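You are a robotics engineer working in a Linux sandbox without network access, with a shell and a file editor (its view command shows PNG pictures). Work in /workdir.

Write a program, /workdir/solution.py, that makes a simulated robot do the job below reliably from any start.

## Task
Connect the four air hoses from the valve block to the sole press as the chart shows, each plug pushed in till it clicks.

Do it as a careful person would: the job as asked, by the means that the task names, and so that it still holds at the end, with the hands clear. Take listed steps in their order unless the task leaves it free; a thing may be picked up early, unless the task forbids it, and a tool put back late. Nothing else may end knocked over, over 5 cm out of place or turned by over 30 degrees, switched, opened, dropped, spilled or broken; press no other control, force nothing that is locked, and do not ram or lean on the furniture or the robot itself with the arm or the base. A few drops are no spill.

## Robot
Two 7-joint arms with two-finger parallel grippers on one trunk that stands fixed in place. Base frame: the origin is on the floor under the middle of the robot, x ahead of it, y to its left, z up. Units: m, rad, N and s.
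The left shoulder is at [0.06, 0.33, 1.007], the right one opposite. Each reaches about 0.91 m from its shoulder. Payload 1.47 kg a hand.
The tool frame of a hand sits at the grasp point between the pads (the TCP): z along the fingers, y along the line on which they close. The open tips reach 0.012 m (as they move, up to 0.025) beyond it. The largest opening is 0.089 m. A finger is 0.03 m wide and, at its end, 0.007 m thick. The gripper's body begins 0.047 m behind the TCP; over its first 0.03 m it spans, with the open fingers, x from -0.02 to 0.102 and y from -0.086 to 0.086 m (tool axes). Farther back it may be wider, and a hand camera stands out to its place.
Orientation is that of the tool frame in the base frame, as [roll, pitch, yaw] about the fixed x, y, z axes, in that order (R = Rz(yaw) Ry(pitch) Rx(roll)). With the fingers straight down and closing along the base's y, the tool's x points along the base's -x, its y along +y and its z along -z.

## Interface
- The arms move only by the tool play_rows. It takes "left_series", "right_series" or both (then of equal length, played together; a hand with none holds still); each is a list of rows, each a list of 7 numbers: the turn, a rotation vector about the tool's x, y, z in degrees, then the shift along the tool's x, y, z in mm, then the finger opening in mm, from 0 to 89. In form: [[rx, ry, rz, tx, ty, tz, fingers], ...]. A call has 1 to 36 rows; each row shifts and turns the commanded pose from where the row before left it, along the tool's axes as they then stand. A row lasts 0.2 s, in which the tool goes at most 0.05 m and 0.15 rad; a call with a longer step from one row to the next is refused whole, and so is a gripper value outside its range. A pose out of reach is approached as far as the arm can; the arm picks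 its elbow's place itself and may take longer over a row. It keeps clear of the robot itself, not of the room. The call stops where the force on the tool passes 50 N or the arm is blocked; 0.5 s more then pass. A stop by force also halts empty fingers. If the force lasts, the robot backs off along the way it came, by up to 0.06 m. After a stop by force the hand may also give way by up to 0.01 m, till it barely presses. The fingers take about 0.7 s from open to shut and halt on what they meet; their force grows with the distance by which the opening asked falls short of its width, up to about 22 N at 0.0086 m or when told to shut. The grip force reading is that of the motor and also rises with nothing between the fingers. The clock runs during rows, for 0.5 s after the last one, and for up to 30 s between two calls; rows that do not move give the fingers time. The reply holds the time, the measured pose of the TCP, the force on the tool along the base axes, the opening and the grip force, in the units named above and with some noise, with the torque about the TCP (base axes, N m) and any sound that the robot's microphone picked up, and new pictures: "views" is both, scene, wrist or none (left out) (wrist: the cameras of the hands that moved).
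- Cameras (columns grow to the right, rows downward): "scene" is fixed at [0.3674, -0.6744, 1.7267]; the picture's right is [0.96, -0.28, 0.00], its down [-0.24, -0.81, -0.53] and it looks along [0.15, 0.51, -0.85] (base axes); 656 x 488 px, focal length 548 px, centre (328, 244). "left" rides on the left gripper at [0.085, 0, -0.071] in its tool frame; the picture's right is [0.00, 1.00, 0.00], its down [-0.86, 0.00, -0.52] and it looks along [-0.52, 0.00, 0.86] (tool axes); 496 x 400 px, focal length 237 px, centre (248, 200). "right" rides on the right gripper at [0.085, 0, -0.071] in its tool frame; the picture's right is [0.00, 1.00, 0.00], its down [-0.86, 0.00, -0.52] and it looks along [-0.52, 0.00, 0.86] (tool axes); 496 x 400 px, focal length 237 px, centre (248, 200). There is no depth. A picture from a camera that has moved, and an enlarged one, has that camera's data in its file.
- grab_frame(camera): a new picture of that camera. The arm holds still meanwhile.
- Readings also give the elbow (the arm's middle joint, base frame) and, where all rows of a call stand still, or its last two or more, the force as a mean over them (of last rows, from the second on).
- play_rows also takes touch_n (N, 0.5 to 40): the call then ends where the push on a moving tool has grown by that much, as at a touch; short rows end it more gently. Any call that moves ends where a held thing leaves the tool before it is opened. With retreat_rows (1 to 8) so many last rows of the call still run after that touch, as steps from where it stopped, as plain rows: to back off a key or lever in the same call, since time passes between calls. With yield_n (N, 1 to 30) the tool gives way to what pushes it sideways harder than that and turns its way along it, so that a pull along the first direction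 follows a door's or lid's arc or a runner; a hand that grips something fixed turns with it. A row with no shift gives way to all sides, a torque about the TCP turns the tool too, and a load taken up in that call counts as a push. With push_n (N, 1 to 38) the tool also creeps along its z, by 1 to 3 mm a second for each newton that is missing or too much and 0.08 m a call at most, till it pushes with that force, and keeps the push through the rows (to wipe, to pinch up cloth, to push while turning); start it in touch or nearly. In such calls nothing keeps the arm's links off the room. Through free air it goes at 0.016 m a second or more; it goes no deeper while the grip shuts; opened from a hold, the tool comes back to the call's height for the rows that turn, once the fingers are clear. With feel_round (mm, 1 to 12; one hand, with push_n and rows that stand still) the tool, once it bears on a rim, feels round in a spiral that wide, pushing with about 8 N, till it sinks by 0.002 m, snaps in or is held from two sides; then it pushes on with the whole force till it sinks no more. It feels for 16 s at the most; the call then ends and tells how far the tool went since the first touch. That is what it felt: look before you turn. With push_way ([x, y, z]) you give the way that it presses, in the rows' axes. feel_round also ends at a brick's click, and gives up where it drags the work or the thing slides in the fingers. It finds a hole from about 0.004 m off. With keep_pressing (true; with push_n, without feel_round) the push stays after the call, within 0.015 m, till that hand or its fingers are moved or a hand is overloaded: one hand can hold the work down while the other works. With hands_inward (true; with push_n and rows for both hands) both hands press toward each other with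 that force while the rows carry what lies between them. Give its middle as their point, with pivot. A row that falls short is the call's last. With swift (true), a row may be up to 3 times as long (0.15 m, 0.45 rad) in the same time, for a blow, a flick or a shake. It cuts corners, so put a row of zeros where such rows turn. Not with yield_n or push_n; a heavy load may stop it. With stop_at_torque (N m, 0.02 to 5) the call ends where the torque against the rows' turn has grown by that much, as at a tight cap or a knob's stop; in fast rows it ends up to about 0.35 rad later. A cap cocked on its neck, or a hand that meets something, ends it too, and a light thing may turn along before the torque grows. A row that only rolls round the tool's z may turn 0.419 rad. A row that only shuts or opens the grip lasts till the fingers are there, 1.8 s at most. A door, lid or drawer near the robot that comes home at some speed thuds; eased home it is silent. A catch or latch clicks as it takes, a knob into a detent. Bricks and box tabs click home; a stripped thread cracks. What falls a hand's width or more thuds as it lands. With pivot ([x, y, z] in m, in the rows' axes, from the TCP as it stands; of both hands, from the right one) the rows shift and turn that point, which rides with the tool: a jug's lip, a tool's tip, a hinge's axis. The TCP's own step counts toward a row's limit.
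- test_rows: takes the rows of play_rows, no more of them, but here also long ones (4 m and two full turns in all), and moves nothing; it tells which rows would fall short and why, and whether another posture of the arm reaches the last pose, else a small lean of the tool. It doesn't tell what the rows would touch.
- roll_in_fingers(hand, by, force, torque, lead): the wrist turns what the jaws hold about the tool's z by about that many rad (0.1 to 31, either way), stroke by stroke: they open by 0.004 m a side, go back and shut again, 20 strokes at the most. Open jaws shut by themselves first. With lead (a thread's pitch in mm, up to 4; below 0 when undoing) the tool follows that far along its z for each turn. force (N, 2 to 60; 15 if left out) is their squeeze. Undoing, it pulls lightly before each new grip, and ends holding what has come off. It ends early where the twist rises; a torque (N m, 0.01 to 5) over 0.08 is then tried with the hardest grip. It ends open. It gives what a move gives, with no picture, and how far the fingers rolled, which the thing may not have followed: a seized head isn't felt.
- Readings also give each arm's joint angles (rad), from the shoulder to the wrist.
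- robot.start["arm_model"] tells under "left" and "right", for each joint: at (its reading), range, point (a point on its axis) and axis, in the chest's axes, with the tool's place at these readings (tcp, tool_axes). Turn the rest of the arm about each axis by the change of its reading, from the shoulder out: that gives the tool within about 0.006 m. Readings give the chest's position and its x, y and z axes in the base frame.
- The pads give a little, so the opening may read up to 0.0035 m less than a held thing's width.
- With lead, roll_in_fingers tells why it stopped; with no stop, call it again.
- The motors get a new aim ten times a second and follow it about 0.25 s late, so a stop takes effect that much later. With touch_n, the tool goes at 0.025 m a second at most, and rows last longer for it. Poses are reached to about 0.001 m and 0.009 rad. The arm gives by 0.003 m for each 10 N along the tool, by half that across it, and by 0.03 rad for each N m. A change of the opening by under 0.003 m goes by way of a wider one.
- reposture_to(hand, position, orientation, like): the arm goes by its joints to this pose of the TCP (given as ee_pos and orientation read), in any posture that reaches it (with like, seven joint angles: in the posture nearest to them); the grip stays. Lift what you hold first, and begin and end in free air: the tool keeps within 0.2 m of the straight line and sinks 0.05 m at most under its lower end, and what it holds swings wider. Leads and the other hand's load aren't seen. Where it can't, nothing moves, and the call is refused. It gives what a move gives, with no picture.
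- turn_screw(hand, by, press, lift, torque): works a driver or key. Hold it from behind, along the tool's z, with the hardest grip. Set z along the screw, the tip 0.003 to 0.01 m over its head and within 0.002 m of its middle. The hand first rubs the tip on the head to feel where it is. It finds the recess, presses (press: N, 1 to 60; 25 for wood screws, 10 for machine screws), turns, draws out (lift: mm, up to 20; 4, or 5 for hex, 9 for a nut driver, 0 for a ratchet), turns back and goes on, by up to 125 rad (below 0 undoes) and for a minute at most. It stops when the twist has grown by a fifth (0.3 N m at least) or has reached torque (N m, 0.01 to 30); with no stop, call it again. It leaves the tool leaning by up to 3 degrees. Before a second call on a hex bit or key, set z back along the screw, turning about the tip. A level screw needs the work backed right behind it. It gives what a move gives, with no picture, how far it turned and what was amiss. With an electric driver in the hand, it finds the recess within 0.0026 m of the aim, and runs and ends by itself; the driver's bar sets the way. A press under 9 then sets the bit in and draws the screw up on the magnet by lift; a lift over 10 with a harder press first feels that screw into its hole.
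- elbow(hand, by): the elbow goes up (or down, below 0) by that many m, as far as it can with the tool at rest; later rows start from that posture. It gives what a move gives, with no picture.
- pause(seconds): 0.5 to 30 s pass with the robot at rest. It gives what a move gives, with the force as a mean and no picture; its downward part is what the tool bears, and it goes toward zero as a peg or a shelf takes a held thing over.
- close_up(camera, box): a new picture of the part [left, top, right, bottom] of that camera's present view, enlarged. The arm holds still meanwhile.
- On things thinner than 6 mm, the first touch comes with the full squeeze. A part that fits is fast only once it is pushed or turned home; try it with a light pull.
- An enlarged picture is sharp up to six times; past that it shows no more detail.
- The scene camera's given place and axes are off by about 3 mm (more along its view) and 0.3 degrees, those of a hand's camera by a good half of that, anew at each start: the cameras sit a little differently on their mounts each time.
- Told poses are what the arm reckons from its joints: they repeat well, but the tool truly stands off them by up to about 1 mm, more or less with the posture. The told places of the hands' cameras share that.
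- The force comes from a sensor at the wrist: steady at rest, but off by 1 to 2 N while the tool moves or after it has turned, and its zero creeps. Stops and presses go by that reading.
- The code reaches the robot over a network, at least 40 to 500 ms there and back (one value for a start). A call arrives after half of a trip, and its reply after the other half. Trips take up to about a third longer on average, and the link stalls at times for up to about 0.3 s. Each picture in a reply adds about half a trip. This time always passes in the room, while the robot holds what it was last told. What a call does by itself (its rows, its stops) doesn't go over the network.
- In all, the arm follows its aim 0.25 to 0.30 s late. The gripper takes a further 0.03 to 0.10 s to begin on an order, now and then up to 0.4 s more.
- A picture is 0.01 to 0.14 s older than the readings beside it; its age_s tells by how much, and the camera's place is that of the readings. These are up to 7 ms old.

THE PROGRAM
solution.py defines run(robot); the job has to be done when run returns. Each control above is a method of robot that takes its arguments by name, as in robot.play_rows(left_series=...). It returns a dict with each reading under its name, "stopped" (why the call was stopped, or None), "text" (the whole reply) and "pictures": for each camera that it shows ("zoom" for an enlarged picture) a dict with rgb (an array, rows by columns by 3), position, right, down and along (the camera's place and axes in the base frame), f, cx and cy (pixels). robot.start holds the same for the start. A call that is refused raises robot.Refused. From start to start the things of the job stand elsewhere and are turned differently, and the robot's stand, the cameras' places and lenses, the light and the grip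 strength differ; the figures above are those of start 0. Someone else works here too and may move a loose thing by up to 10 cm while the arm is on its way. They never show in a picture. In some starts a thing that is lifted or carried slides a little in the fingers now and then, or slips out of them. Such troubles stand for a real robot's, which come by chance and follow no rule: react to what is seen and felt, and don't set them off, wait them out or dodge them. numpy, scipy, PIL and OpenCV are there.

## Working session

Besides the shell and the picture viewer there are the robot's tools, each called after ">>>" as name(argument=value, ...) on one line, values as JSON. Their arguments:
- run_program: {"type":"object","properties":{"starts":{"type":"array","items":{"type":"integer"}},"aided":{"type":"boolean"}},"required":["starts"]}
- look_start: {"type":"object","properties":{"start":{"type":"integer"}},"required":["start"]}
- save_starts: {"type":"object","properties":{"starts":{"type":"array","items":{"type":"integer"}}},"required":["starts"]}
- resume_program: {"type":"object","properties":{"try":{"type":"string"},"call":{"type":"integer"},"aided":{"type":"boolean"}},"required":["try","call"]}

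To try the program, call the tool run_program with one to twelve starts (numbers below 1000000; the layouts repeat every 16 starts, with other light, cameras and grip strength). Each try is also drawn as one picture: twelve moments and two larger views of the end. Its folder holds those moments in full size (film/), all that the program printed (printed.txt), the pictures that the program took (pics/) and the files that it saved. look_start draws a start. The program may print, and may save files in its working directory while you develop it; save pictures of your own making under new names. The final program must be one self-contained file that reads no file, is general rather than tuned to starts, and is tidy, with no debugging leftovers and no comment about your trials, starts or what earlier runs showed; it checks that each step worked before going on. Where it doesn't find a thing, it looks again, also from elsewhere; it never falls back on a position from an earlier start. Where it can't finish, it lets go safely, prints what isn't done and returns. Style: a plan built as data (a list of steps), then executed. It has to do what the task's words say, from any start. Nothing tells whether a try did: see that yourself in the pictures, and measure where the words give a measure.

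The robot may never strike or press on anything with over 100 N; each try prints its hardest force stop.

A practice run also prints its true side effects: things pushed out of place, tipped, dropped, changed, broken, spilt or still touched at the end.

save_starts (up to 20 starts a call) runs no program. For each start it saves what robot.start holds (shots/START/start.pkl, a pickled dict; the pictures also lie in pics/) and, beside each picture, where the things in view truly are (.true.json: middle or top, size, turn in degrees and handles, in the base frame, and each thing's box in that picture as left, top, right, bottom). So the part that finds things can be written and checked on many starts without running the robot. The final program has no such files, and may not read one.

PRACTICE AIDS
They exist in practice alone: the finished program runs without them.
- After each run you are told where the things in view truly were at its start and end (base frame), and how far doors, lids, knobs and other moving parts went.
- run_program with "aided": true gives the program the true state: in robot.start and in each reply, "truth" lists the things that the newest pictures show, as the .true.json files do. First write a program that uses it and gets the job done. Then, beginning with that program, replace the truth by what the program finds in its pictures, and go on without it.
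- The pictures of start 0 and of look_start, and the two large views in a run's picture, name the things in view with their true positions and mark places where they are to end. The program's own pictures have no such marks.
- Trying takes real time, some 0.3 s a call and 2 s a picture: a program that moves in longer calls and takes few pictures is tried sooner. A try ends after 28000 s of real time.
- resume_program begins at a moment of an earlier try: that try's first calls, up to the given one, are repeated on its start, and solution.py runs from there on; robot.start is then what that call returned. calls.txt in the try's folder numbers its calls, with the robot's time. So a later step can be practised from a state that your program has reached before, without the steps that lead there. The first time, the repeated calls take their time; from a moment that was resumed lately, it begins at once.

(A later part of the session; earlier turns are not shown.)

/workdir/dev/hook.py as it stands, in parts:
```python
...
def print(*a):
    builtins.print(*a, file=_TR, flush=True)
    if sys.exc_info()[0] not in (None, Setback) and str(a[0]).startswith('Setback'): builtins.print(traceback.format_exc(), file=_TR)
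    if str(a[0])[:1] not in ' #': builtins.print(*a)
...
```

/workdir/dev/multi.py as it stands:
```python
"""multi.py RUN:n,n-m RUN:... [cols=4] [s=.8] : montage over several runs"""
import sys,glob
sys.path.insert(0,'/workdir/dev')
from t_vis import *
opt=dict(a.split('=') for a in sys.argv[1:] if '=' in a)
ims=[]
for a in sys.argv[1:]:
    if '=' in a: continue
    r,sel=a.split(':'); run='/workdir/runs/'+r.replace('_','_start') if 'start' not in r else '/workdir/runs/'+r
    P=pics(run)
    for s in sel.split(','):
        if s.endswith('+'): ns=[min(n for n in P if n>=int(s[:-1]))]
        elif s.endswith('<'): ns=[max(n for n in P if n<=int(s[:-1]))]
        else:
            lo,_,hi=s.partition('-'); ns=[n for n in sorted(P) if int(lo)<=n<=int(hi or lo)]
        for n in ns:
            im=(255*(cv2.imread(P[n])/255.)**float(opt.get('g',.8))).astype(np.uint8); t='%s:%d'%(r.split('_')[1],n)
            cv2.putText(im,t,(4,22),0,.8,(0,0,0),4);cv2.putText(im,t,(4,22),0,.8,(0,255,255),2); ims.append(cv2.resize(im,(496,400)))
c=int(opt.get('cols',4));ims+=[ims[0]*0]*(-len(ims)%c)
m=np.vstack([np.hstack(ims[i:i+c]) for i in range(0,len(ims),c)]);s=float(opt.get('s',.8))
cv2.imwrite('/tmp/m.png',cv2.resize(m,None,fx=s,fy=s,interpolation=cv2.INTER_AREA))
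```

>>> run_program(starts=[7020,7021,7022,7023,7024,7025,7026,7027,7028,7029,7030,7031])

```text
start 7020: the program ran to its end; ended at 849 s after 469 calls; force stops 0; side effects: none; picture: runs/070_start7020/film.png
truly, at the start (base frame, m): green air hose middle [0.441, 0.008, 0.744]; green hose plug middle [0.469, 0.272, 0.747], turned -41.0 degrees; green hose plug middle [0.358, -0.242, 0.747], turned -92.0 degrees; red air hose middle [0.546, 0.305, 0.743]; red hose plug middle [0.578, 0.5, 0.747], turned -152.0 degrees; red hose plug middle [0.515, 0.109, 0.747], turned -130.0 degrees; blue air hose middle [0.424, -0.047, 0.743]; blue hose plug middle [0.438, 0.249, 0.747], turned 178.0 degrees; blue hose plug middle [0.412, -0.341, 0.747], turned 161.0 degrees; yellow air hose middle [0.476, -0.119, 0.743]; yellow hose plug middle [0.474, 0.089, 0.747], turned -136.0 degrees; yellow hose plug middle [0.476, -0.326, 0.747], turned -150.0 degrees
truly, at the end (base frame, m): green air hose middle [0.654, 0.117, 0.867]; green hose plug middle [0.604, 0.339, 0.81], turned 139.0 degrees; green hose plug middle [0.75, -0.089, 0.826], turned 138.0 degrees; red air hose middle [0.61, 0.185, 0.847]; red hose plug middle [0.604, 0.29, 0.81], turned -43.0 degrees; red hose plug middle [0.66, 0.082, 0.826], turned -73.0 degrees; blue air hose middle [0.599, -0.005, 0.842]; blue hose plug middle [0.604, 0.239, 0.81], turned 8.0 degrees; blue hose plug middle [0.664, -0.232, 0.827], turned -138.0 degrees; yellow air hose middle [0.62, 0.047, 0.876]; yellow hose plug middle [0.604, 0.19, 0.81], turned -46.0 degrees; yellow hose plug middle [0.57, -0.09, 0.826], turned -121.0 degrees
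Setback: the left fingers shut on nothing.
All four hoses are connected.

start 7021: the program ran to its end; ended at 895 s after 483 calls; force stops 0; side effects: none; picture: runs/070_start7021/film.png
truly, at the start (base frame, m): green air hose middle [0.49, 0.058, 0.744]; green hose plug middle [0.47, 0.323, 0.747], turned -27.0 degrees; green hose plug middle [0.508, -0.207, 0.747], turned 125.0 degrees; red air hose middle [0.485, 0.326, 0.743]; red hose plug middle [0.457, 0.522, 0.747], turned -135.0 degrees; red hose plug middle [0.514, 0.13, 0.747], turned -124.0 degrees; blue air hose middle [0.441, 0.085, 0.743]; blue hose plug middle [0.434, 0.383, 0.747], turned 174.0 degrees; blue hose plug middle [0.447, -0.213, 0.747], turned 175.0 degrees; yellow air hose middle [0.521, -0.153, 0.743]; yellow hose plug middle [0.46, 0.042, 0.747], turned -126.0 degrees; yellow hose plug middle [0.552, -0.358, 0.747], turned -146.0 degrees
truly, at the end (base frame, m): green air hose middle [0.655, 0.169, 0.862]; green hose plug middle [0.604, 0.39, 0.81], turned -39.0 degrees; green hose plug middle [0.75, -0.04, 0.826], turned -91.0 degrees; red air hose middle [0.607, 0.216, 0.851]; red hose plug middle [0.604, 0.339, 0.811], turned -41.0 degrees; red hose plug middle [0.66, 0.133, 0.826], turned -139.0 degrees; blue air hose middle [0.659, 0.053, 0.84]; blue hose plug middle [0.604, 0.29, 0.81], turned -39.0 degrees; blue hose plug middle [0.664, -0.183, 0.826], turned -130.0 degrees; yellow air hose middle [0.59, 0.087, 0.844]; yellow hose plug middle [0.605, 0.24, 0.81], turned -121.0 degrees; yellow hose plug middle [0.57, -0.039, 0.827], turned -111.0 degrees
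Setback: the left fingers shut on nothing.
All four hoses are connected.

start 7022: the program ran to its end; ended at 1130 s after 625 calls; force stops 0; side effects: none; picture: runs/070_start7022/film.png
truly, at the start (base frame, m): green air hose middle [0.471, 0.012, 0.743]; green hose plug middle [0.473, 0.277, 0.747], turned 91.0 degrees; green hose plug middle [0.402, -0.238, 0.747], turned -29.0 degrees; red air hose middle [0.516, 0.065, 0.743]; red hose plug middle [0.526, 0.262, 0.747], turned -129.0 degrees; red hose plug middle [0.497, -0.131, 0.748], turned -103.0 degrees; blue air hose middle [0.504, -0.192, 0.744]; blue hose plug middle [0.491, 0.103, 0.748], turned -93.0 degrees; blue hose plug middle [0.528, -0.489, 0.747], turned -171.0 degrees; yellow air hose middle [0.5, -0.185, 0.745]; yellow hose plug middle [0.523, 0.018, 0.747], turned -4.0 degrees; yellow hose plug middle [0.498, -0.39, 0.747], turned -143.0 degrees
truly, at the end (base frame, m): green air hose middle [0.664, -0.029, 0.877]; green hose plug middle [0.604, 0.189, 0.81], turned -61.0 degrees; green hose plug middle [0.75, -0.24, 0.826], turned -159.0 degrees; red air hose middle [0.65, 0.049, 0.91]; red hose plug middle [0.604, 0.14, 0.81], turned -61.0 degrees; red hose plug middle [0.66, -0.067, 0.826], turned -102.0 degrees; blue air hose middle [0.602, -0.161, 0.835]; blue hose plug middle [0.604, 0.089, 0.811], turned -11.0 degrees; blue hose plug middle [0.664, -0.383, 0.826], turned -139.0 degrees; yellow air hose middle [0.627, -0.104, 0.879]; yellow hose plug middle [0.604, 0.04, 0.81], turned -21.0 degrees; yellow hose plug middle [0.57, -0.24, 0.826], turned -137.0 degrees
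All four hoses are connected.

start 7023: the program ran to its end; ended at 702 s after 392 calls; force stops 0; side effects: none; picture: runs/070_start7023/film.png
truly, at the start (base frame, m): green air hose middle [0.4, 0.018, 0.743]; green hose plug middle [0.404, 0.285, 0.747], turned -4.0 degrees; green hose plug middle [0.398, -0.25, 0.747], turned 1.0 degrees; red air hose middle [0.495, 0.069, 0.743]; red hose plug middle [0.491, 0.267, 0.747], turned 99.0 degrees; red hose plug middle [0.496, -0.129, 0.747], turned 172.0 degrees; blue air hose middle [0.483, -0.151, 0.747]; blue hose plug middle [0.436, 0.142, 0.747], turned 171.0 degrees; blue hose plug middle [0.513, -0.446, 0.747], turned 116.0 degrees; yellow air hose middle [0.477, -0.211, 0.748]; yellow hose plug middle [0.478, -0.007, 0.748], turned -82.0 degrees; yellow hose plug middle [0.461, -0.417, 0.747], turned -168.0 degrees
truly, at the end (base frame, m): green air hose middle [0.683, 0.026, 0.875]; green hose plug middle [0.604, 0.239, 0.81], turned -40.0 degrees; green hose plug middle [0.75, -0.19, 0.826], turned -160.0 degrees; red air hose middle [0.679, 0.088, 0.871]; red hose plug middle [0.604, 0.19, 0.81], turned -50.0 degrees; red hose plug middle [0.66, -0.017, 0.826], turned 150.0 degrees; blue air hose middle [0.618, -0.108, 0.875]; blue hose plug middle [0.604, 0.139, 0.811], turned -21.0 degrees; blue hose plug middle [0.664, -0.333, 0.826], turned -154.0 degrees; yellow air hose middle [0.617, -0.04, 0.86]; yellow hose plug middle [0.604, 0.09, 0.81], turned 23.0 degrees; yellow hose plug middle [0.57, -0.189, 0.827], turned -131.0 degrees
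Setback: another hose lies against the yellow plug.
All four hoses are connected.

start 7024: the program ran to its end; ended at 766 s after 425 calls; force stops 0; side effects: none; picture: runs/070_start7024/film.png
truly, at the start (base frame, m): green air hose middle [0.513, 0.108, 0.743]; green hose plug middle [0.475, 0.364, 0.747], turned -6.0 degrees; green hose plug middle [0.55, -0.151, 0.747], turned -8.0 degrees; red air hose middle [0.566, 0.103, 0.743]; red hose plug middle [0.566, 0.3, 0.747], turned -139.0 degrees; red hose plug middle [0.565, -0.095, 0.747], turned -127.0 degrees; blue air hose middle [0.48, 0.001, 0.743]; blue hose plug middle [0.534, 0.293, 0.747], turned 176.0 degrees; blue hose plug middle [0.456, -0.293, 0.747], turned 148.0 degrees; yellow air hose middle [0.523, -0.271, 0.743]; yellow hose plug middle [0.506, -0.064, 0.747], turned -132.0 degrees; yellow hose plug middle [0.539, -0.479, 0.747], turned -146.0 degrees
truly, at the end (base frame, m): green air hose middle [0.732, 0.027, 0.869]; green hose plug middle [0.654, 0.24, 0.81], turned -40.0 degrees; green hose plug middle [0.799, -0.19, 0.826], turned -160.0 degrees; red air hose middle [0.695, 0.076, 0.838]; red hose plug middle [0.654, 0.19, 0.81], turned -61.0 degrees; red hose plug middle [0.71, -0.017, 0.826], turned -149.0 degrees; blue air hose middle [0.72, -0.095, 0.845]; blue hose plug middle [0.654, 0.14, 0.81], turned -61.0 degrees; blue hose plug middle [0.714, -0.333, 0.826], turned -150.0 degrees; yellow air hose middle [0.678, -0.053, 0.874]; yellow hose plug middle [0.654, 0.09, 0.81], turned -81.0 degrees; yellow hose plug middle [0.62, -0.19, 0.826], turned -120.0 degrees
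All four hoses are connected.

start 7025: the program ran to its end; ended at 646 s after 365 calls; force stops 0; side effects: none; picture: runs/070_start7025/film.png
truly, at the start (base frame, m): green air hose middle [0.45, -0.089, 0.743]; green hose plug middle [0.449, 0.178, 0.747], turned -3.0 degrees; green hose plug middle [0.454, -0.357, 0.747], turned 2.0 degrees; red air hose middle [0.55, 0.031, 0.743]; red hose plug middle [0.551, 0.229, 0.747], turned -143.0 degrees; red hose plug middle [0.55, -0.167, 0.747], turned -121.0 degrees; blue air hose middle [0.471, -0.182, 0.743]; blue hose plug middle [0.488, 0.115, 0.747], turned 167.0 degrees; blue hose plug middle [0.454, -0.48, 0.747], turned 168.0 degrees; yellow air hose middle [0.511, -0.204, 0.743]; yellow hose plug middle [0.51, 0.003, 0.747], turned -137.0 degrees; yellow hose plug middle [0.511, -0.412, 0.747], turned -150.0 degrees
truly, at the end (base frame, m): green air hose middle [0.733, -0.021, 0.878]; green hose plug middle [0.654, 0.19, 0.81], turned 60.0 degrees; green hose plug middle [0.8, -0.24, 0.826], turned -159.0 degrees; red air hose middle [0.727, 0.05, 0.883]; red hose plug middle [0.654, 0.14, 0.81], turned -50.0 degrees; red hose plug middle [0.71, -0.067, 0.826], turned -150.0 degrees; blue air hose middle [0.702, -0.143, 0.863]; blue hose plug middle [0.654, 0.09, 0.81], turned 50.0 degrees; blue hose plug middle [0.714, -0.383, 0.827], turned -140.0 degrees; yellow air hose middle [0.675, -0.098, 0.87]; yellow hose plug middle [0.654, 0.04, 0.81], turned -31.0 degrees; yellow hose plug middle [0.62, -0.24, 0.826], turned -131.0 degrees
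All four hoses are connected.

start 7026: the program ran to its end; ended at 1066 s after 511 calls; force stops 0; side effects: none; picture: runs/070_start7026/film.png
truly, at the start (base frame, m): green air hose middle [0.374, 0.172, 0.744]; green hose plug middle [0.416, 0.435, 0.747], turned -149.0 degrees; green hose plug middle [0.33, -0.09, 0.747], turned 24.0 degrees; red air hose middle [0.466, 0.222, 0.743]; red hose plug middle [0.464, 0.42, 0.747], turned -142.0 degrees; red hose plug middle [0.469, 0.025, 0.747], turned -120.0 degrees; blue air hose middle [0.379, -0.053, 0.743]; blue hose plug middle [0.407, 0.241, 0.748], turned -105.0 degrees; blue hose plug middle [0.371, -0.351, 0.747], turned -170.0 degrees; yellow air hose middle [0.414, -0.218, 0.743]; yellow hose plug middle [0.403, -0.011, 0.747], turned -134.0 degrees; yellow hose plug middle [0.424, -0.426, 0.747], turned -147.0 degrees
truly, at the end (base frame, m): green air hose middle [0.614, 0.122, 0.864]; green hose plug middle [0.554, 0.339, 0.81], turned -31.0 degrees; green hose plug middle [0.7, -0.09, 0.826], turned 140.0 degrees; red air hose middle [0.585, 0.177, 0.829]; red hose plug middle [0.554, 0.29, 0.81], turned -40.0 degrees; red hose plug middle [0.61, 0.083, 0.826], turned -129.0 degrees; blue air hose middle [0.545, -0.008, 0.831]; blue hose plug middle [0.555, 0.239, 0.811], turned -51.0 degrees; blue hose plug middle [0.614, -0.232, 0.827], turned -137.0 degrees; yellow air hose middle [0.539, 0.041, 0.834]; yellow hose plug middle [0.554, 0.189, 0.811], turned 129.0 degrees; yellow hose plug middle [0.521, -0.091, 0.827], turned -95.0 degrees
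Setback: the green hose is caught.
All four hoses are connected.

start 7027: the program ran to its end; ended at 2000 s after 868 calls; force stops 2, the hardest at 50 N; side effects: none; picture: runs/070_start7027/film.png
truly, at the start (base frame, m): green air hose middle [0.5, 0.262, 0.747]; green hose plug middle [0.458, 0.513, 0.747], turned 1.0 degrees; green hose plug middle [0.411, 0.11, 0.747], turned 83.0 degrees; red air hose middle [0.567, 0.292, 0.743]; red hose plug middle [0.566, 0.49, 0.747], turned -147.0 degrees; red hose plug middle [0.567, 0.094, 0.747], turned -146.0 degrees; blue air hose middle [0.479, 0.117, 0.743]; blue hose plug middle [0.509, 0.412, 0.748], turned -102.0 degrees; blue hose plug middle [0.455, -0.18, 0.747], turned 175.0 degrees; yellow air hose middle [0.574, 0.025, 0.743]; yellow hose plug middle [0.579, 0.233, 0.747], turned -148.0 degrees; yellow hose plug middle [0.569, -0.183, 0.747], turned -157.0 degrees
truly, at the end (base frame, m): green air hose middle [0.711, 0.167, 0.859]; green hose plug middle [0.654, 0.388, 0.811], turned 150.0 degrees; green hose plug middle [0.8, -0.04, 0.826], turned 69.0 degrees; red air hose middle [0.678, 0.215, 0.842]; red hose plug middle [0.654, 0.34, 0.81], turned -41.0 degrees; red hose plug middle [0.71, 0.133, 0.826], turned 176.0 degrees; blue air hose middle [0.65, 0.044, 0.838]; blue hose plug middle [0.654, 0.289, 0.81], turned -40.0 degrees; blue hose plug middle [0.713, -0.182, 0.827], turned -127.0 degrees; yellow air hose middle [0.6, 0.099, 0.848]; yellow hose plug middle [0.654, 0.239, 0.811], turned -45.0 degrees; yellow hose plug middle [0.62, -0.039, 0.828], turned -108.0 degrees
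Setback: stopped in row 7 (left hand): the force on the tool passed its limit at 50 N (the readings are from after the stop); the commanded pose is now the measured one.
Setback: stopped in row 3 (left hand): the held thing left the tool; the commanded pose is now the measured one.
Setback: the left fingers shut on nothing.
Setback: the green hose is caught.
Setback: the left hand fell short.
Setback: the green plug sits badly in the fingers.
All four hoses are connected.

start 7028: the program ran to its end; ended at 1090 s after 564 calls; force stops 0; side effects: none; picture: runs/070_start7028/film.png
truly, at the start (base frame, m): green air hose middle [0.482, 0.152, 0.743]; green hose plug middle [0.453, 0.418, 0.747], turned -31.0 degrees; green hose plug middle [0.516, -0.112, 0.747], turned -11.0 degrees; red air hose middle [0.519, 0.236, 0.743]; red hose plug middle [0.519, 0.434, 0.747], turned -141.0 degrees; red hose plug middle [0.521, 0.038, 0.747], turned -119.0 degrees; blue air hose middle [0.446, 0.0, 0.743]; blue hose plug middle [0.448, 0.298, 0.747], turned 173.0 degrees; blue hose plug middle [0.444, -0.298, 0.747], turned 13.0 degrees; yellow air hose middle [0.489, -0.237, 0.747]; yellow hose plug middle [0.575, -0.051, 0.763], turned 155.0 degrees; yellow hose plug middle [0.44, -0.436, 0.747], turned -139.0 degrees
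truly, at the end (base frame, m): green air hose middle [0.682, 0.077, 0.869]; green hose plug middle [0.604, 0.29, 0.81], turned -40.0 degrees; green hose plug middle [0.749, -0.14, 0.826], turned -160.0 degrees; red air hose middle [0.638, 0.116, 0.853]; red hose plug middle [0.604, 0.24, 0.81], turned -51.0 degrees; red hose plug middle [0.659, 0.032, 0.827], turned -148.0 degrees; blue air hose middle [0.664, -0.045, 0.849]; blue hose plug middle [0.604, 0.19, 0.81], turned -50.0 degrees; blue hose plug middle [0.664, -0.283, 0.827], turned -139.0 degrees; yellow air hose middle [0.633, 0.001, 0.851]; yellow hose plug middle [0.604, 0.14, 0.81], turned -54.0 degrees; yellow hose plug middle [0.57, -0.14, 0.826], turned -159.0 degrees
All four hoses are connected.

start 7029: the program ran to its end; ended at 801 s after 390 calls; force stops 0; side effects: none; picture: runs/070_start7029/film.png
truly, at the start (base frame, m): green air hose middle [0.349, 0.234, 0.743]; green hose plug middle [0.372, 0.501, 0.747], turned -8.0 degrees; green hose plug middle [0.327, -0.033, 0.747], turned -3.0 degrees; red air hose middle [0.453, 0.248, 0.743]; red hose plug middle [0.463, 0.446, 0.747], turned -146.0 degrees; red hose plug middle [0.445, 0.051, 0.747], turned -123.0 degrees; blue air hose middle [0.399, 0.152, 0.743]; blue hose plug middle [0.414, 0.45, 0.747], turned 167.0 degrees; blue hose plug middle [0.383, -0.145, 0.747], turned 168.0 degrees; yellow air hose middle [0.465, 0.001, 0.743]; yellow hose plug middle [0.487, 0.208, 0.747], turned -143.0 degrees; yellow hose plug middle [0.442, -0.205, 0.747], turned -156.0 degrees
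truly, at the end (base frame, m): green air hose middle [0.631, 0.176, 0.873]; green hose plug middle [0.554, 0.39, 0.81], turned -51.0 degrees; green hose plug middle [0.7, -0.04, 0.826], turned -160.0 degrees; red air hose middle [0.627, 0.238, 0.868]; red hose plug middle [0.554, 0.34, 0.81], turned -40.0 degrees; red hose plug middle [0.61, 0.133, 0.826], turned 170.0 degrees; blue air hose middle [0.609, 0.057, 0.874]; blue hose plug middle [0.554, 0.29, 0.81], turned -41.0 degrees; blue hose plug middle [0.614, -0.183, 0.826], turned -129.0 degrees; yellow air hose middle [0.575, 0.103, 0.878]; yellow hose plug middle [0.554, 0.24, 0.81], turned -25.0 degrees; yellow hose plug middle [0.52, -0.04, 0.826], turned -106.0 degrees
All four hoses are connected.

start 7030: the program ran to its end; ended at 707 s after 370 calls; force stops 0; side effects: none; picture: runs/070_start7030/film.png
truly, at the start (base frame, m): green air hose middle [0.435, 0.008, 0.743]; green hose plug middle [0.444, 0.275, 0.747], turned -5.0 degrees; green hose plug middle [0.428, -0.26, 0.747], turned 0.0 degrees; red air hose middle [0.586, 0.244, 0.743]; red hose plug middle [0.604, 0.441, 0.747], turned -148.0 degrees; red hose plug middle [0.569, 0.047, 0.747], turned -126.0 degrees; blue air hose middle [0.484, -0.055, 0.743]; blue hose plug middle [0.498, 0.242, 0.747], turned 168.0 degrees; blue hose plug middle [0.47, -0.353, 0.747], turned 168.0 degrees; yellow air hose middle [0.54, -0.252, 0.743]; yellow hose plug middle [0.523, -0.045, 0.747], turned -132.0 degrees; yellow hose plug middle [0.555, -0.46, 0.747], turned -146.0 degrees
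truly, at the end (base frame, m): green air hose middle [0.732, 0.079, 0.871]; green hose plug middle [0.654, 0.29, 0.81], turned 11.0 degrees; green hose plug middle [0.8, -0.14, 0.826], turned -159.0 degrees; red air hose middle [0.729, 0.148, 0.863]; red hose plug middle [0.654, 0.24, 0.81], turned -60.0 degrees; red hose plug middle [0.71, 0.033, 0.826], turned -141.0 degrees; blue air hose middle [0.644, -0.059, 0.839]; blue hose plug middle [0.654, 0.189, 0.81], turned -1.0 degrees; blue hose plug middle [0.714, -0.283, 0.826], turned -139.0 degrees; yellow air hose middle [0.622, -0.003, 0.895]; yellow hose plug middle [0.654, 0.14, 0.811], turned -71.0 degrees; yellow hose plug middle [0.62, -0.14, 0.826], turned -120.0 degrees
All four hoses are connected.

start 7031: the program ran to its end; ended at 993 s after 524 calls; force stops 0; side effects: none; picture: runs/070_start7031/film.png
truly, at the start (base frame, m): green air hose middle [0.492, 0.117, 0.744]; green hose plug middle [0.543, 0.377, 0.747], turned 148.0 degrees; green hose plug middle [0.385, -0.127, 0.747], turned -42.0 degrees; red air hose middle [0.485, 0.102, 0.743]; red hose plug middle [0.518, 0.297, 0.747], turned -152.0 degrees; red hose plug middle [0.453, -0.093, 0.747], turned -136.0 degrees; blue air hose middle [0.435, -0.064, 0.743]; blue hose plug middle [0.445, 0.234, 0.747], turned 167.0 degrees; blue hose plug middle [0.426, -0.362, 0.747], turned 157.0 degrees; yellow air hose middle [0.47, -0.291, 0.744]; yellow hose plug middle [0.342, -0.133, 0.747], turned 0.0 degrees; yellow hose plug middle [0.532, -0.484, 0.747], turned -170.0 degrees
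truly, at the end (base frame, m): green air hose middle [0.664, 0.071, 0.856]; green hose plug middle [0.604, 0.289, 0.81], turned -50.0 degrees; green hose plug middle [0.75, -0.14, 0.826], turned 110.0 degrees; red air hose middle [0.594, 0.125, 0.862]; red hose plug middle [0.604, 0.24, 0.81], turned -57.0 degrees; red hose plug middle [0.66, 0.033, 0.826], turned -99.0 degrees; blue air hose middle [0.595, -0.059, 0.845]; blue hose plug middle [0.604, 0.19, 0.81], turned -60.0 degrees; blue hose plug middle [0.664, -0.283, 0.826], turned -138.0 degrees; yellow air hose middle [0.577, -0.001, 0.852]; yellow hose plug middle [0.604, 0.14, 0.81], turned 100.0 degrees; yellow hose plug middle [0.57, -0.14, 0.826], turned -91.0 degrees
Setback: the right hand can't bring the green plug to INNER.
All four hoses are connected.
```

```bash
cd /workdir && awk '{printf "%s:%d:%s ",$1,$2,substr($4,1,2)}' runs/070_start7027/calls.txt | fold -w 4000 | tail -c 7200; echo; grep -v "play_rows$\|close_up$\|reposture_to$\|grab_frame$\|test_rows$" runs/070_start7027/calls.txt | head
```

```text
246:511:pl 247:512:cl 248:514:pl 249:514:cl 250:516:pl 251:517:pl 252:518:pl 253:522:pl 254:523:pl 255:525:pl 256:525:cl 257:526:te 258:536:pl 259:537:pl 260:538:cl 261:540:pl 262:540:cl 263:542:pl 264:543:pl 265:545:pl 266:546:pl 267:548:pl 268:549:pl 269:551:pl 270:552:pl 271:553:pl 272:555:pl 273:556:pl 274:558:pl 275:560:pl 276:569:pl 277:571:pl 278:575:re 279:575:cl 280:578:re 281:580:pl 282:581:cl 283:583:pl 284:583:cl 285:585:pl 286:586:pl 287:587:pl 288:588:pl 289:593:pl 290:594:pl 291:595:pl 292:596:cl 293:596:te 294:613:pl 295:614:pl 296:614:cl 297:617:pl 298:617:cl 299:619:pl 300:620:pl 301:622:pl 302:623:pl 303:625:pl 304:626:pl 305:627:pl 306:629:pl 307:630:pl 308:632:pl 309:633:pl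 310:635:pl 311:636:pl 312:638:pl 313:639:pl 314:649:pl 315:651:pl 316:654:re 317:654:cl 318:655:cl 319:655:cl 320:656:cl 321:661:re 322:663:pl 323:663:cl 324:665:pl 325:666:cl 326:667:pl 327:668:pl 328:670:pl 329:671:pl 330:675:pl 331:676:pl 332:678:pl 333:678:cl 334:678:te 335:692:pl 336:693:pl 337:694:cl 338:696:pl 339:697:cl 340:698:pl 341:699:pl 342:700:pl 343:702:pl 344:704:pl 345:705:pl 346:706:pl 347:708:pl 348:709:pl 349:711:pl 350:712:pl 351:714:pl 352:715:pl 353:717:pl 354:718:pl 355:720:pl 356:730:pl 357:732:pl 358:735:re 359:736:cl 360:736:cl 361:737:cl 362:737:cl 363:737:cl 364:741:re 365:741:cl 366:745:re 367:749:re 368:752:pl 369:752:cl 370:755:pl 371:755:cl 372:757:pl 373:758:pl 374:759:pl 375:763:pl 376:764:pl 377:765:pl 378:766:cl 379:766:te
 380:777:pl 381:796:pl 382:797:pl 383:797:cl 384:800:pl 385:800:cl 386:803:pl 387:805:pl 388:806:pl 389:808:pl 390:809:pl 391:811:pl 392:812:pl 393:813:pl 394:814:pl 395:816:pl 396:817:pl 397:818:pl 398:819:pl 399:821:pl 400:831:pl 401:833:pl 402:837:re 403:837:cl 404:837:cl 405:838:cl 406:838:cl 407:839:cl 408:842:re 409:842:cl 410:845:re 411:849:re 412:849:cl 413:853:re 414:853:cl 415:856:re 416:856:cl 417:860:re 418:863:re 419:874:pl 420:875:pl 421:876:pl 422:877:pl 423:879:pl 424:883:pl 425:884:pl 426:885:pl 427:899:pl 428:903:pl 429:905:pl 430:911:pl 431:916:pl 432:923:pl 433:925:pl 434:927:re 435:927:cl 436:928:cl 437:928:cl 438:928:cl 439:929:cl 440:929:cl 441:930:cl 442:934:re 443:934:cl 444:938:re 445:938:cl 446:940:re 447:942:re 448:942:cl 449:945:re 450:948:re 451:948:cl 452:949:re 453:950:cl 454:953:re 455:957:re 456:960:pl 457:960:cl 458:962:pl 459:962:cl 460:964:pl 461:965:pl 462:966:pl 463:968:pl 464:971:pl 465:972:pl 466:974:pl 467:975:pl 468:976:pl 469:978:pl 470:988:pl 471:990:pl 472:994:re 473:994:cl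 474:997:re 475:997:cl 476:1000:re 477:1005:re 478:1007:pl 479:1007:cl 480:1009:pl 481:1010:cl 482:1011:pl 483:1012:pl 484:1014:pl 485:1015:pl 486:1019:pl 487:1020:pl 488:1022:pl 489:1023:pl 490:1033:pl 491:1035:pl 492:1039:re 493:1039:cl 494:1043:re 495:1043:cl 496:1047:re 497:1050:re 498:1051:cl 499:1054:re 500:1054:cl 501:1056:re 502:1057:cl 503:1060:re 504:1063:re 505:1074:pl 506:1075:pl 507:1077:pl 508:1078:pl 509:1079:pl 510:1083:pl 511:1084:pl 512:1086:pl 513:1099:pl 514:1102:pl 515:1104:pl 516:1113:pl 517:1115:pl 518:1118:re 519:1118:cl 520:1121:re 521:1121:cl 522:1124:re 523:1125:cl 524:1128:re 525:1129:cl 526:1132:re 527:1132:cl 528:1135:re 529:1139:re 530:1139:cl 531:1143:re 532:1143:cl 533:1146:re 534:1146:cl 535:1150:re 536:1154:re 537:1164:pl 538:1165:pl 539:1166:pl 540:1168:pl 541:1169:pl 542:1173:pl 543:1174:pl 544:1176:pl 545:1186:pl 546:1192:pl 547:1194:pl 548:1205:pl 549:1207:pl 550:1211:re 551:1211:cl 552:1214:re 553:1214:cl 554:1217:re 555:1222:re 556:1224:pl 557:1225:cl 558:1227:pl 559:1227:cl 560:1229:pl 561:1230:pl 562:1232:pl 563:1233:pl 564:1237:pl 565:1238:pl 566:1239:pl 567:1239:cl 568:1240:te 569:1249:pl 570:1258:pl 571:1267:pl 572:1272:pl 573:1278:pl 574:1280:pl 575:1290:pl 576:1292:pl 577:1296:re 578:1297:cl 579:1300:re 580:1300:cl 581:1303:re 582:1306:re 583:1308:pl 584:1308:cl 585:1311:pl 586:1311:cl 587:1313:pl 588:1314:pl 589:1315:pl 590:1316:pl 591:1320:pl 592:1322:pl 593:1323:pl 594:1325:pl 595:1336:pl 596:1342:pl 597:1343:pl 598:1354:pl 599:1356:pl 600:1360:re 601:1364:re 602:1364:cl 603:1365:cl 604:1365:cl 605:1366:cl 606:1369:re 607:1373:re 608:1374:cl 609:1374:cl 610:1374:cl 611:1375:cl 612:1379:re 613:1382:re 614:1383:cl 615:1383:cl 616:1384:cl 617:1384:cl 618:1389:re 619:1389:cl 620:1389:cl 621:1390:cl 622:1390:cl 623:1392:re 624:1397:re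 625:1397:cl 626:1397:cl 627:1398:cl 628:1400:re 629:1400:cl 630:1400:cl 631:1401:cl 632:1405:re 633:1406:cl 634:1406:cl 635:1407:cl 636:1411:re 637:1412:cl 638:1412:cl 639:1412:cl 640:1415:re 641:1415:cl 642:1416:cl 643:1416:cl 644:1420:re 645:1420:cl 646:1420:cl 647:1421:cl 648:1424:re 649:1428:re 650:1442:pl 651:1443:pl 652:1444:pl 653:1446:pl 654:1446:cl 655:1447:pl 656:1448:pl 657:1450:pl 658:1451:pl 659:1454:pl 660:1456:pl 661:1457:cl 662:1459:pl 663:1459:cl 664:1461:pl 665:1462:pl 666:1463:pl 667:1465:pl 668:1466:pl 669:1468:pl 670:1469:pl 671:1471:pl 672:1472:pl 673:1473:pl 674:1475:pl 675:1476:pl 676:1478:pl 677:1480:pl 678:1481:pl 679:1491:pl 680:1493:pl 681:1496:re 682:1500:re 683:1513:pl 684:1514:pl 685:1516:pl 686:1518:pl 687:1519:pl 688:1521:pl 689:1522:pl 690:1523:pl 691:1525:pl 692:1526:pl 693:1528:pl 694:1530:pl 695:1531:pl 696:1540:pl 697:1543:pl 698:1545:re 699:1551:re 700:1564:pl 701:1566:pl 702:1567:pl 703:1568:pl 704:1570:pl 705:1571:pl 706:1573:pl 707:1574:pl 708:1576:pl 709:1577:pl 710:1578:pl 711:1580:pl 712:1582:pl 713:1583:pl 714:1593:pl 715:1595:pl 716:1600:re 717:1604:re 718:1617:pl 719:1618:pl 720:1620:pl 721
:1621:pl 722:1623:pl 723:1624:pl 724:1626:pl 725:1627:pl 726:1629:pl 727:1630:pl 728:1632:pl 729:1633:pl 730:1635:pl 731:1636:pl 732:1646:pl 733:1648:pl 734:1651:re 735:1651:cl 736:1654:re 737:1654:cl 738:1658:re 739:1661:re 740:1663:pl 741:1664:cl 742:1666:pl 743:1666:cl 744:1668:pl 745:1669:pl 746:1673:pl 747:1674:pl 748:1676:pl 749:1676:cl 750:1676:te 751:1688:pl 752:1697:pl 753:1706:pl 754:1712:pl 755:1713:pl 756:1725:pl 757:1727:pl 758:1729:re 759:1730:cl 760:1733:re 761:1733:cl 762:1737:re 763:1740:re 764:1743:pl 765:1743:cl 766:1745:pl 767:1745:cl 768:1747:pl 769:1748:pl 770:1749:pl 771:1751:pl 772:1755:pl 773:1756:pl 774:1757:pl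 775:1765:pl 776:1771:pl 777:1773:pl 778:1784:pl 779:1786:pl 780:1789:re 781:1789:cl 782:1792:re 783:1793:cl 784:1796:re 785:1800:re 786:1803:pl 787:1803:cl 788:1805:pl 789:1806:cl 790:1807:pl 791:1808:pl 792:1810:pl 793:1814:pl 794:1815:pl 795:1816:pl 796:1816:cl 797:1817:te 798:1837:pl 799:1839:pl 800:1839:cl 801:1857:pl 802:1863:pl 803:1865:pl 804:1876:pl 805:1878:pl 806:1881:re 807:1881:cl 808:1884:re 809:1885:cl 810:1888:re 811:1891:re 812:1893:pl 813:1893:cl 814:1895:pl 815:1896:cl 816:1897:pl 817:1898:pl 818:1900:pl 819:1901:pl 820:1905:pl 821:1906:pl 822:1908:pl 823:1908:cl 824:1908:te 825:1930:pl 826:1931:pl 827:1931:cl 828:1934:pl 829:1934:cl 830:1935:pl 831:1937:pl 832:1938:pl 833:1939:pl 834:1941:pl 835:1942:pl 836:1944:pl 837:1945:pl 838:1947:pl 839:1948:pl 840:1950:pl 841:1951:pl 842:1952:pl 843:1954:pl 844:1955:pl 845:1957:pl 846:1959:pl 847:1960:pl 848:1962:pl 849:1963:pl 850:1974:pl 851:1976:pl 852:1979:re 853:1983:re 854:1984:cl 855:1984:cl 856:1984:cl 857:1985:cl 858:1989:re 859:1993:re 860:1993:cl 861:1994:cl 862:1994:cl 863:1995:cl 864:1999:re 
```

View /workdir/runs/070_start7027/film.png

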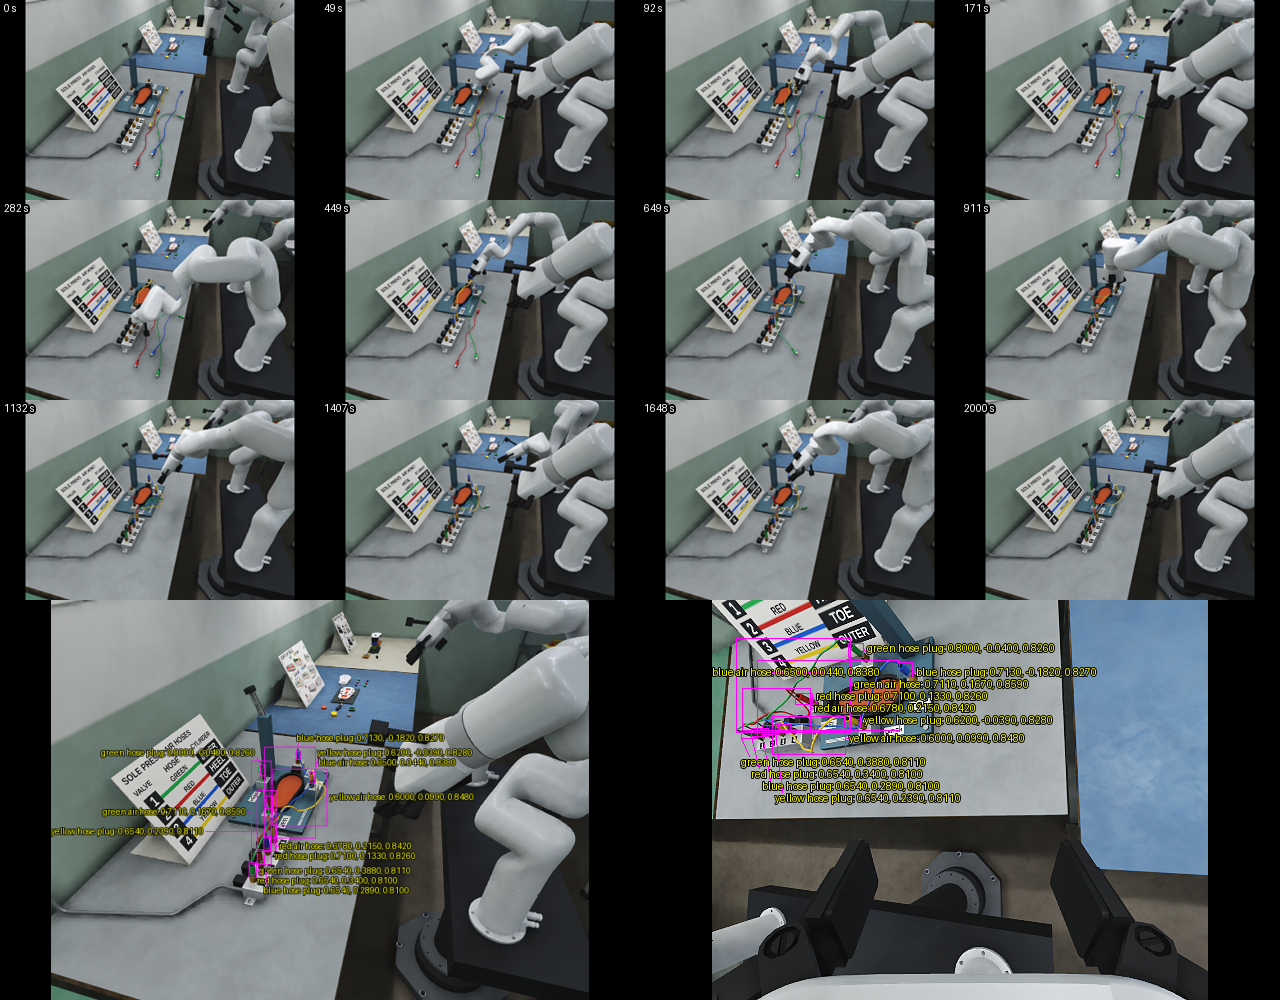

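```bash
cd /workdir && python dev/multi.py 070_7027:279,317,360,409,414,443,457,459,475,481,500,532,553,580,737,860,861,862,863,857 cols=5 s=.72
```

```text
(no output)
```

View /tmp/m.png

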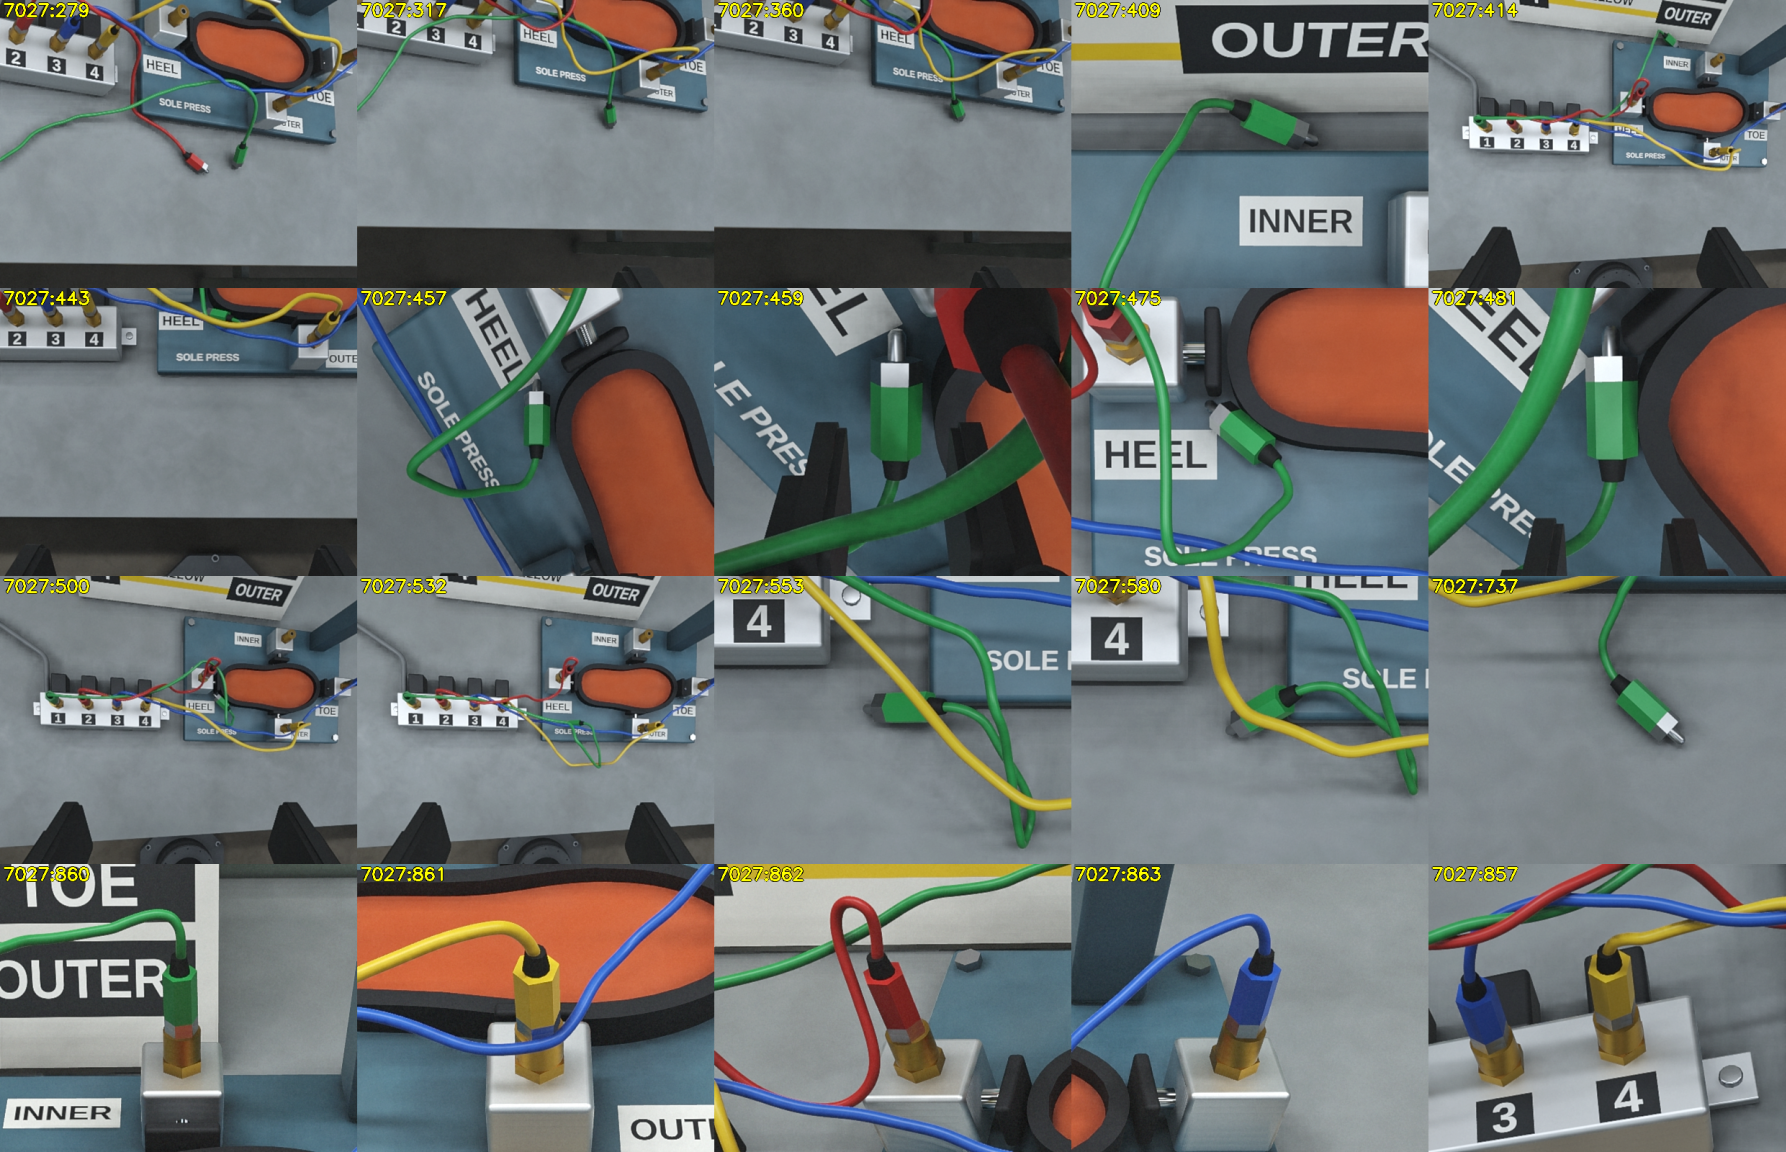

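```bash
cd /workdir && head -246 runs/070_start7027/calls.txt | awk '{printf "%s:%d:%s ",$1,$2,substr($4,1,1)}'; echo; python dev/multi.py 070_7027:20-75 cols=6 s=.55
```

```text
1:3:r 2:6:r 3:8:r 4:8:g 5:10:r 6:11:g 7:13:r 8:13:g 9:16:r 10:16:g 11:18:r 12:18:c 13:21:r 14:24:r 15:24:c 16:27:r 17:31:r 18:31:c 19:35:r 20:35:c 21:35:c 22:36:c 23:41:r 24:43:p 25:43:c 26:45:p 27:46:c 28:47:p 29:49:p 30:50:p 31:51:p 32:55:p 33:56:p 34:57:p 35:58:c 36:58:t 37:68:p 38:69:p 39:70:c 40:72:p 41:72:c 42:74:p 43:75:p 44:76:p 45:78:p 46:79:p 47:81:p 48:82:p 49:84:p 50:85:p 51:87:p 52:88:p 53:90:p 54:91:p 55:93:p 56:94:p 57:104:p 58:106:p 59:109:r 60:109:c 61:110:c 62:112:r 63:113:c 64:115:r 65:115:c 66:116:c 67:116:c 68:120:r 69:123:p 70:123:c 71:126:p 72:126:c 73:128:p 74:129:p 75:132:p 76:133:p 77:135:p 78:142:p 79:148:p 80:149:p 81:160:p 82:162:p 83:164:r 84:165:c 85:167:r 86:168:c 87:170:r 88:171:c 89:171:c 90:171:c 91:177:r 92:179:p 93:180:c 94:182:p 95:182:c 96:184:p 97:185:p 98:186:p 99:187:p 100:190:p 101:191:p 102:193:p 103:200:p 104:206:p 105:208:p 106:218:p 107:220:p 108:225:r 109:225:c 110:229:r 111:229:c 112:234:r 113:239:r 114:241:p 115:242:c 116:244:p 117:244:c 118:246:p 119:247:p 120:248:p 121:252:p 122:253:p 123:255:p 124:255:c 125:256:t 126:267:p 127:269:p 128:269:c 129:271:p 130:272:c 131:273:p 132:275:p 133:276:p 134:278:p 135:279:p 136:281:p 137:282:p 138:283:p 139:285:p 140:286:p 141:288:p 142:290:p 143:291:p 144:301:p 145:303:p 146:306:r 147:307:c 148:307:c 149:308:c 150:308:c 151:312:r 152:315:p 153:315:c 154:317:p 155:317:c 156:319:p 157:320:p 158:321:p 159:323:p 160:327:p 161:328:p 162:329:p 163:330:c 164:330:t 165:341:p 166:343:p 167:343:c 168:346:p 169:346:c 170:347:p 171:348:p 172:350:p 173:351:p 174:353:p 175:354:p 176:356:p 177:357:p 178:358:p 179:360:p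 180:361:p 181:363:p 182:364:p 183:366:p 184:367:p 185:369:p 186:379:p 187:381:p 188:384:r 189:385:c 190:390:r 191:392:p 192:393:c 193:395:p 194:395:c 195:397:p 196:398:p 197:399:p 198:403:p 199:404:p 200:406:p 201:406:c 202:407:t 203:421:p 204:422:p 205:423:c 206:425:p 207:426:c 208:427:p 209:428:p 210:429:p 211:431:p 212:433:p 213:434:p 214:435:p 215:437:p 216:438:p 217:440:p 218:441:p 219:443:p 220:444:p 221:445:p 222:447:p 223:449:p 224:450:p 225:452:p 226:461:p 227:463:p 228:467:r 229:467:c 230:471:r 231:471:c 232:478:r 233:478:c 234:483:p 235:487:r 236:487:c 237:487:c 238:491:r 239:491:c 240:496:r 241:496:c 242:500:p 243:504:r 244:504:c 245:509:r 246:511:p 
```

View /tmp/m.png

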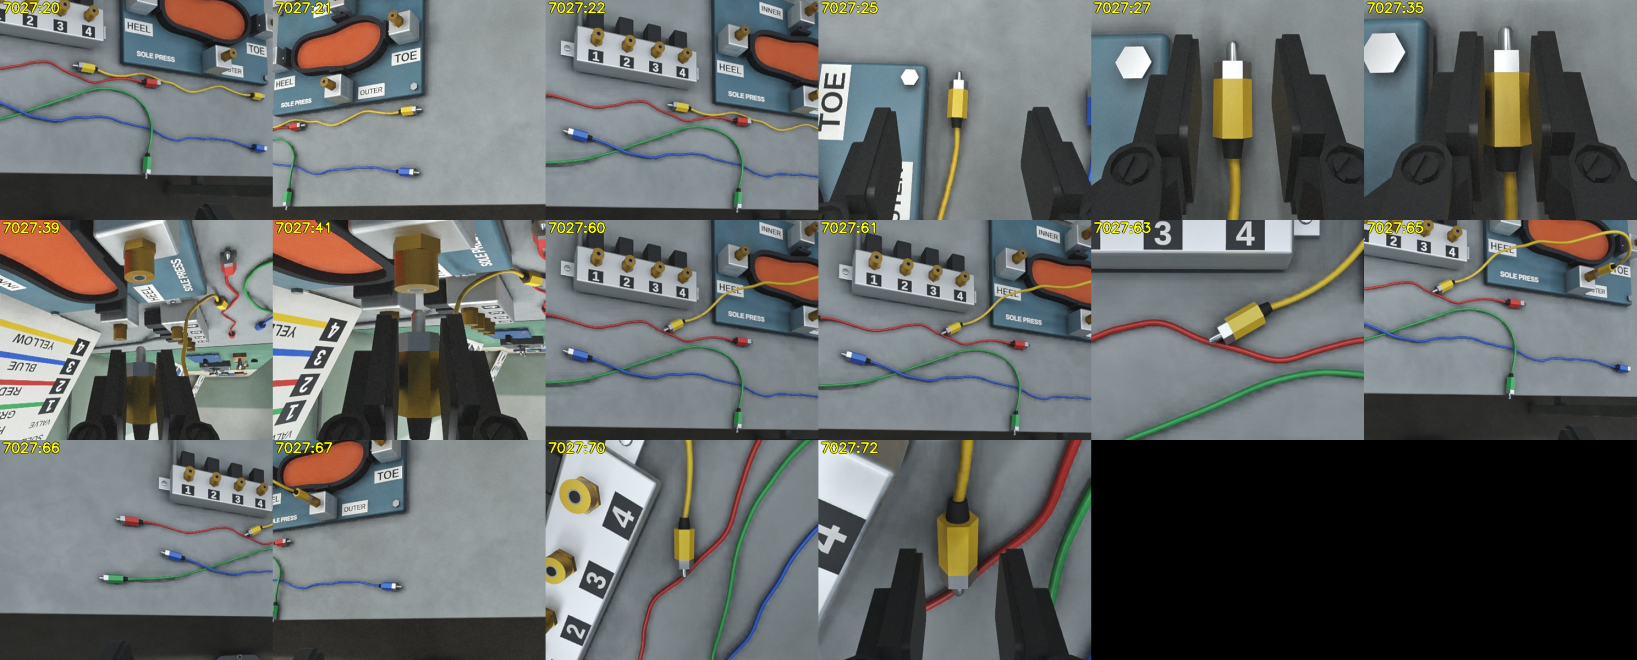

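```bash
cd /workdir && cat > solution.py <<'E'
import numpy as np
def run(robot):
    r = robot.pause(seconds=0.5)
    print(r["text"])
    robot.grab_frame(camera="scene")
    robot.grab_frame(camera="left")
E
python dev/multi.py 070_7027:229-244 cols=4 s=.7
```

```text
(no output)
```

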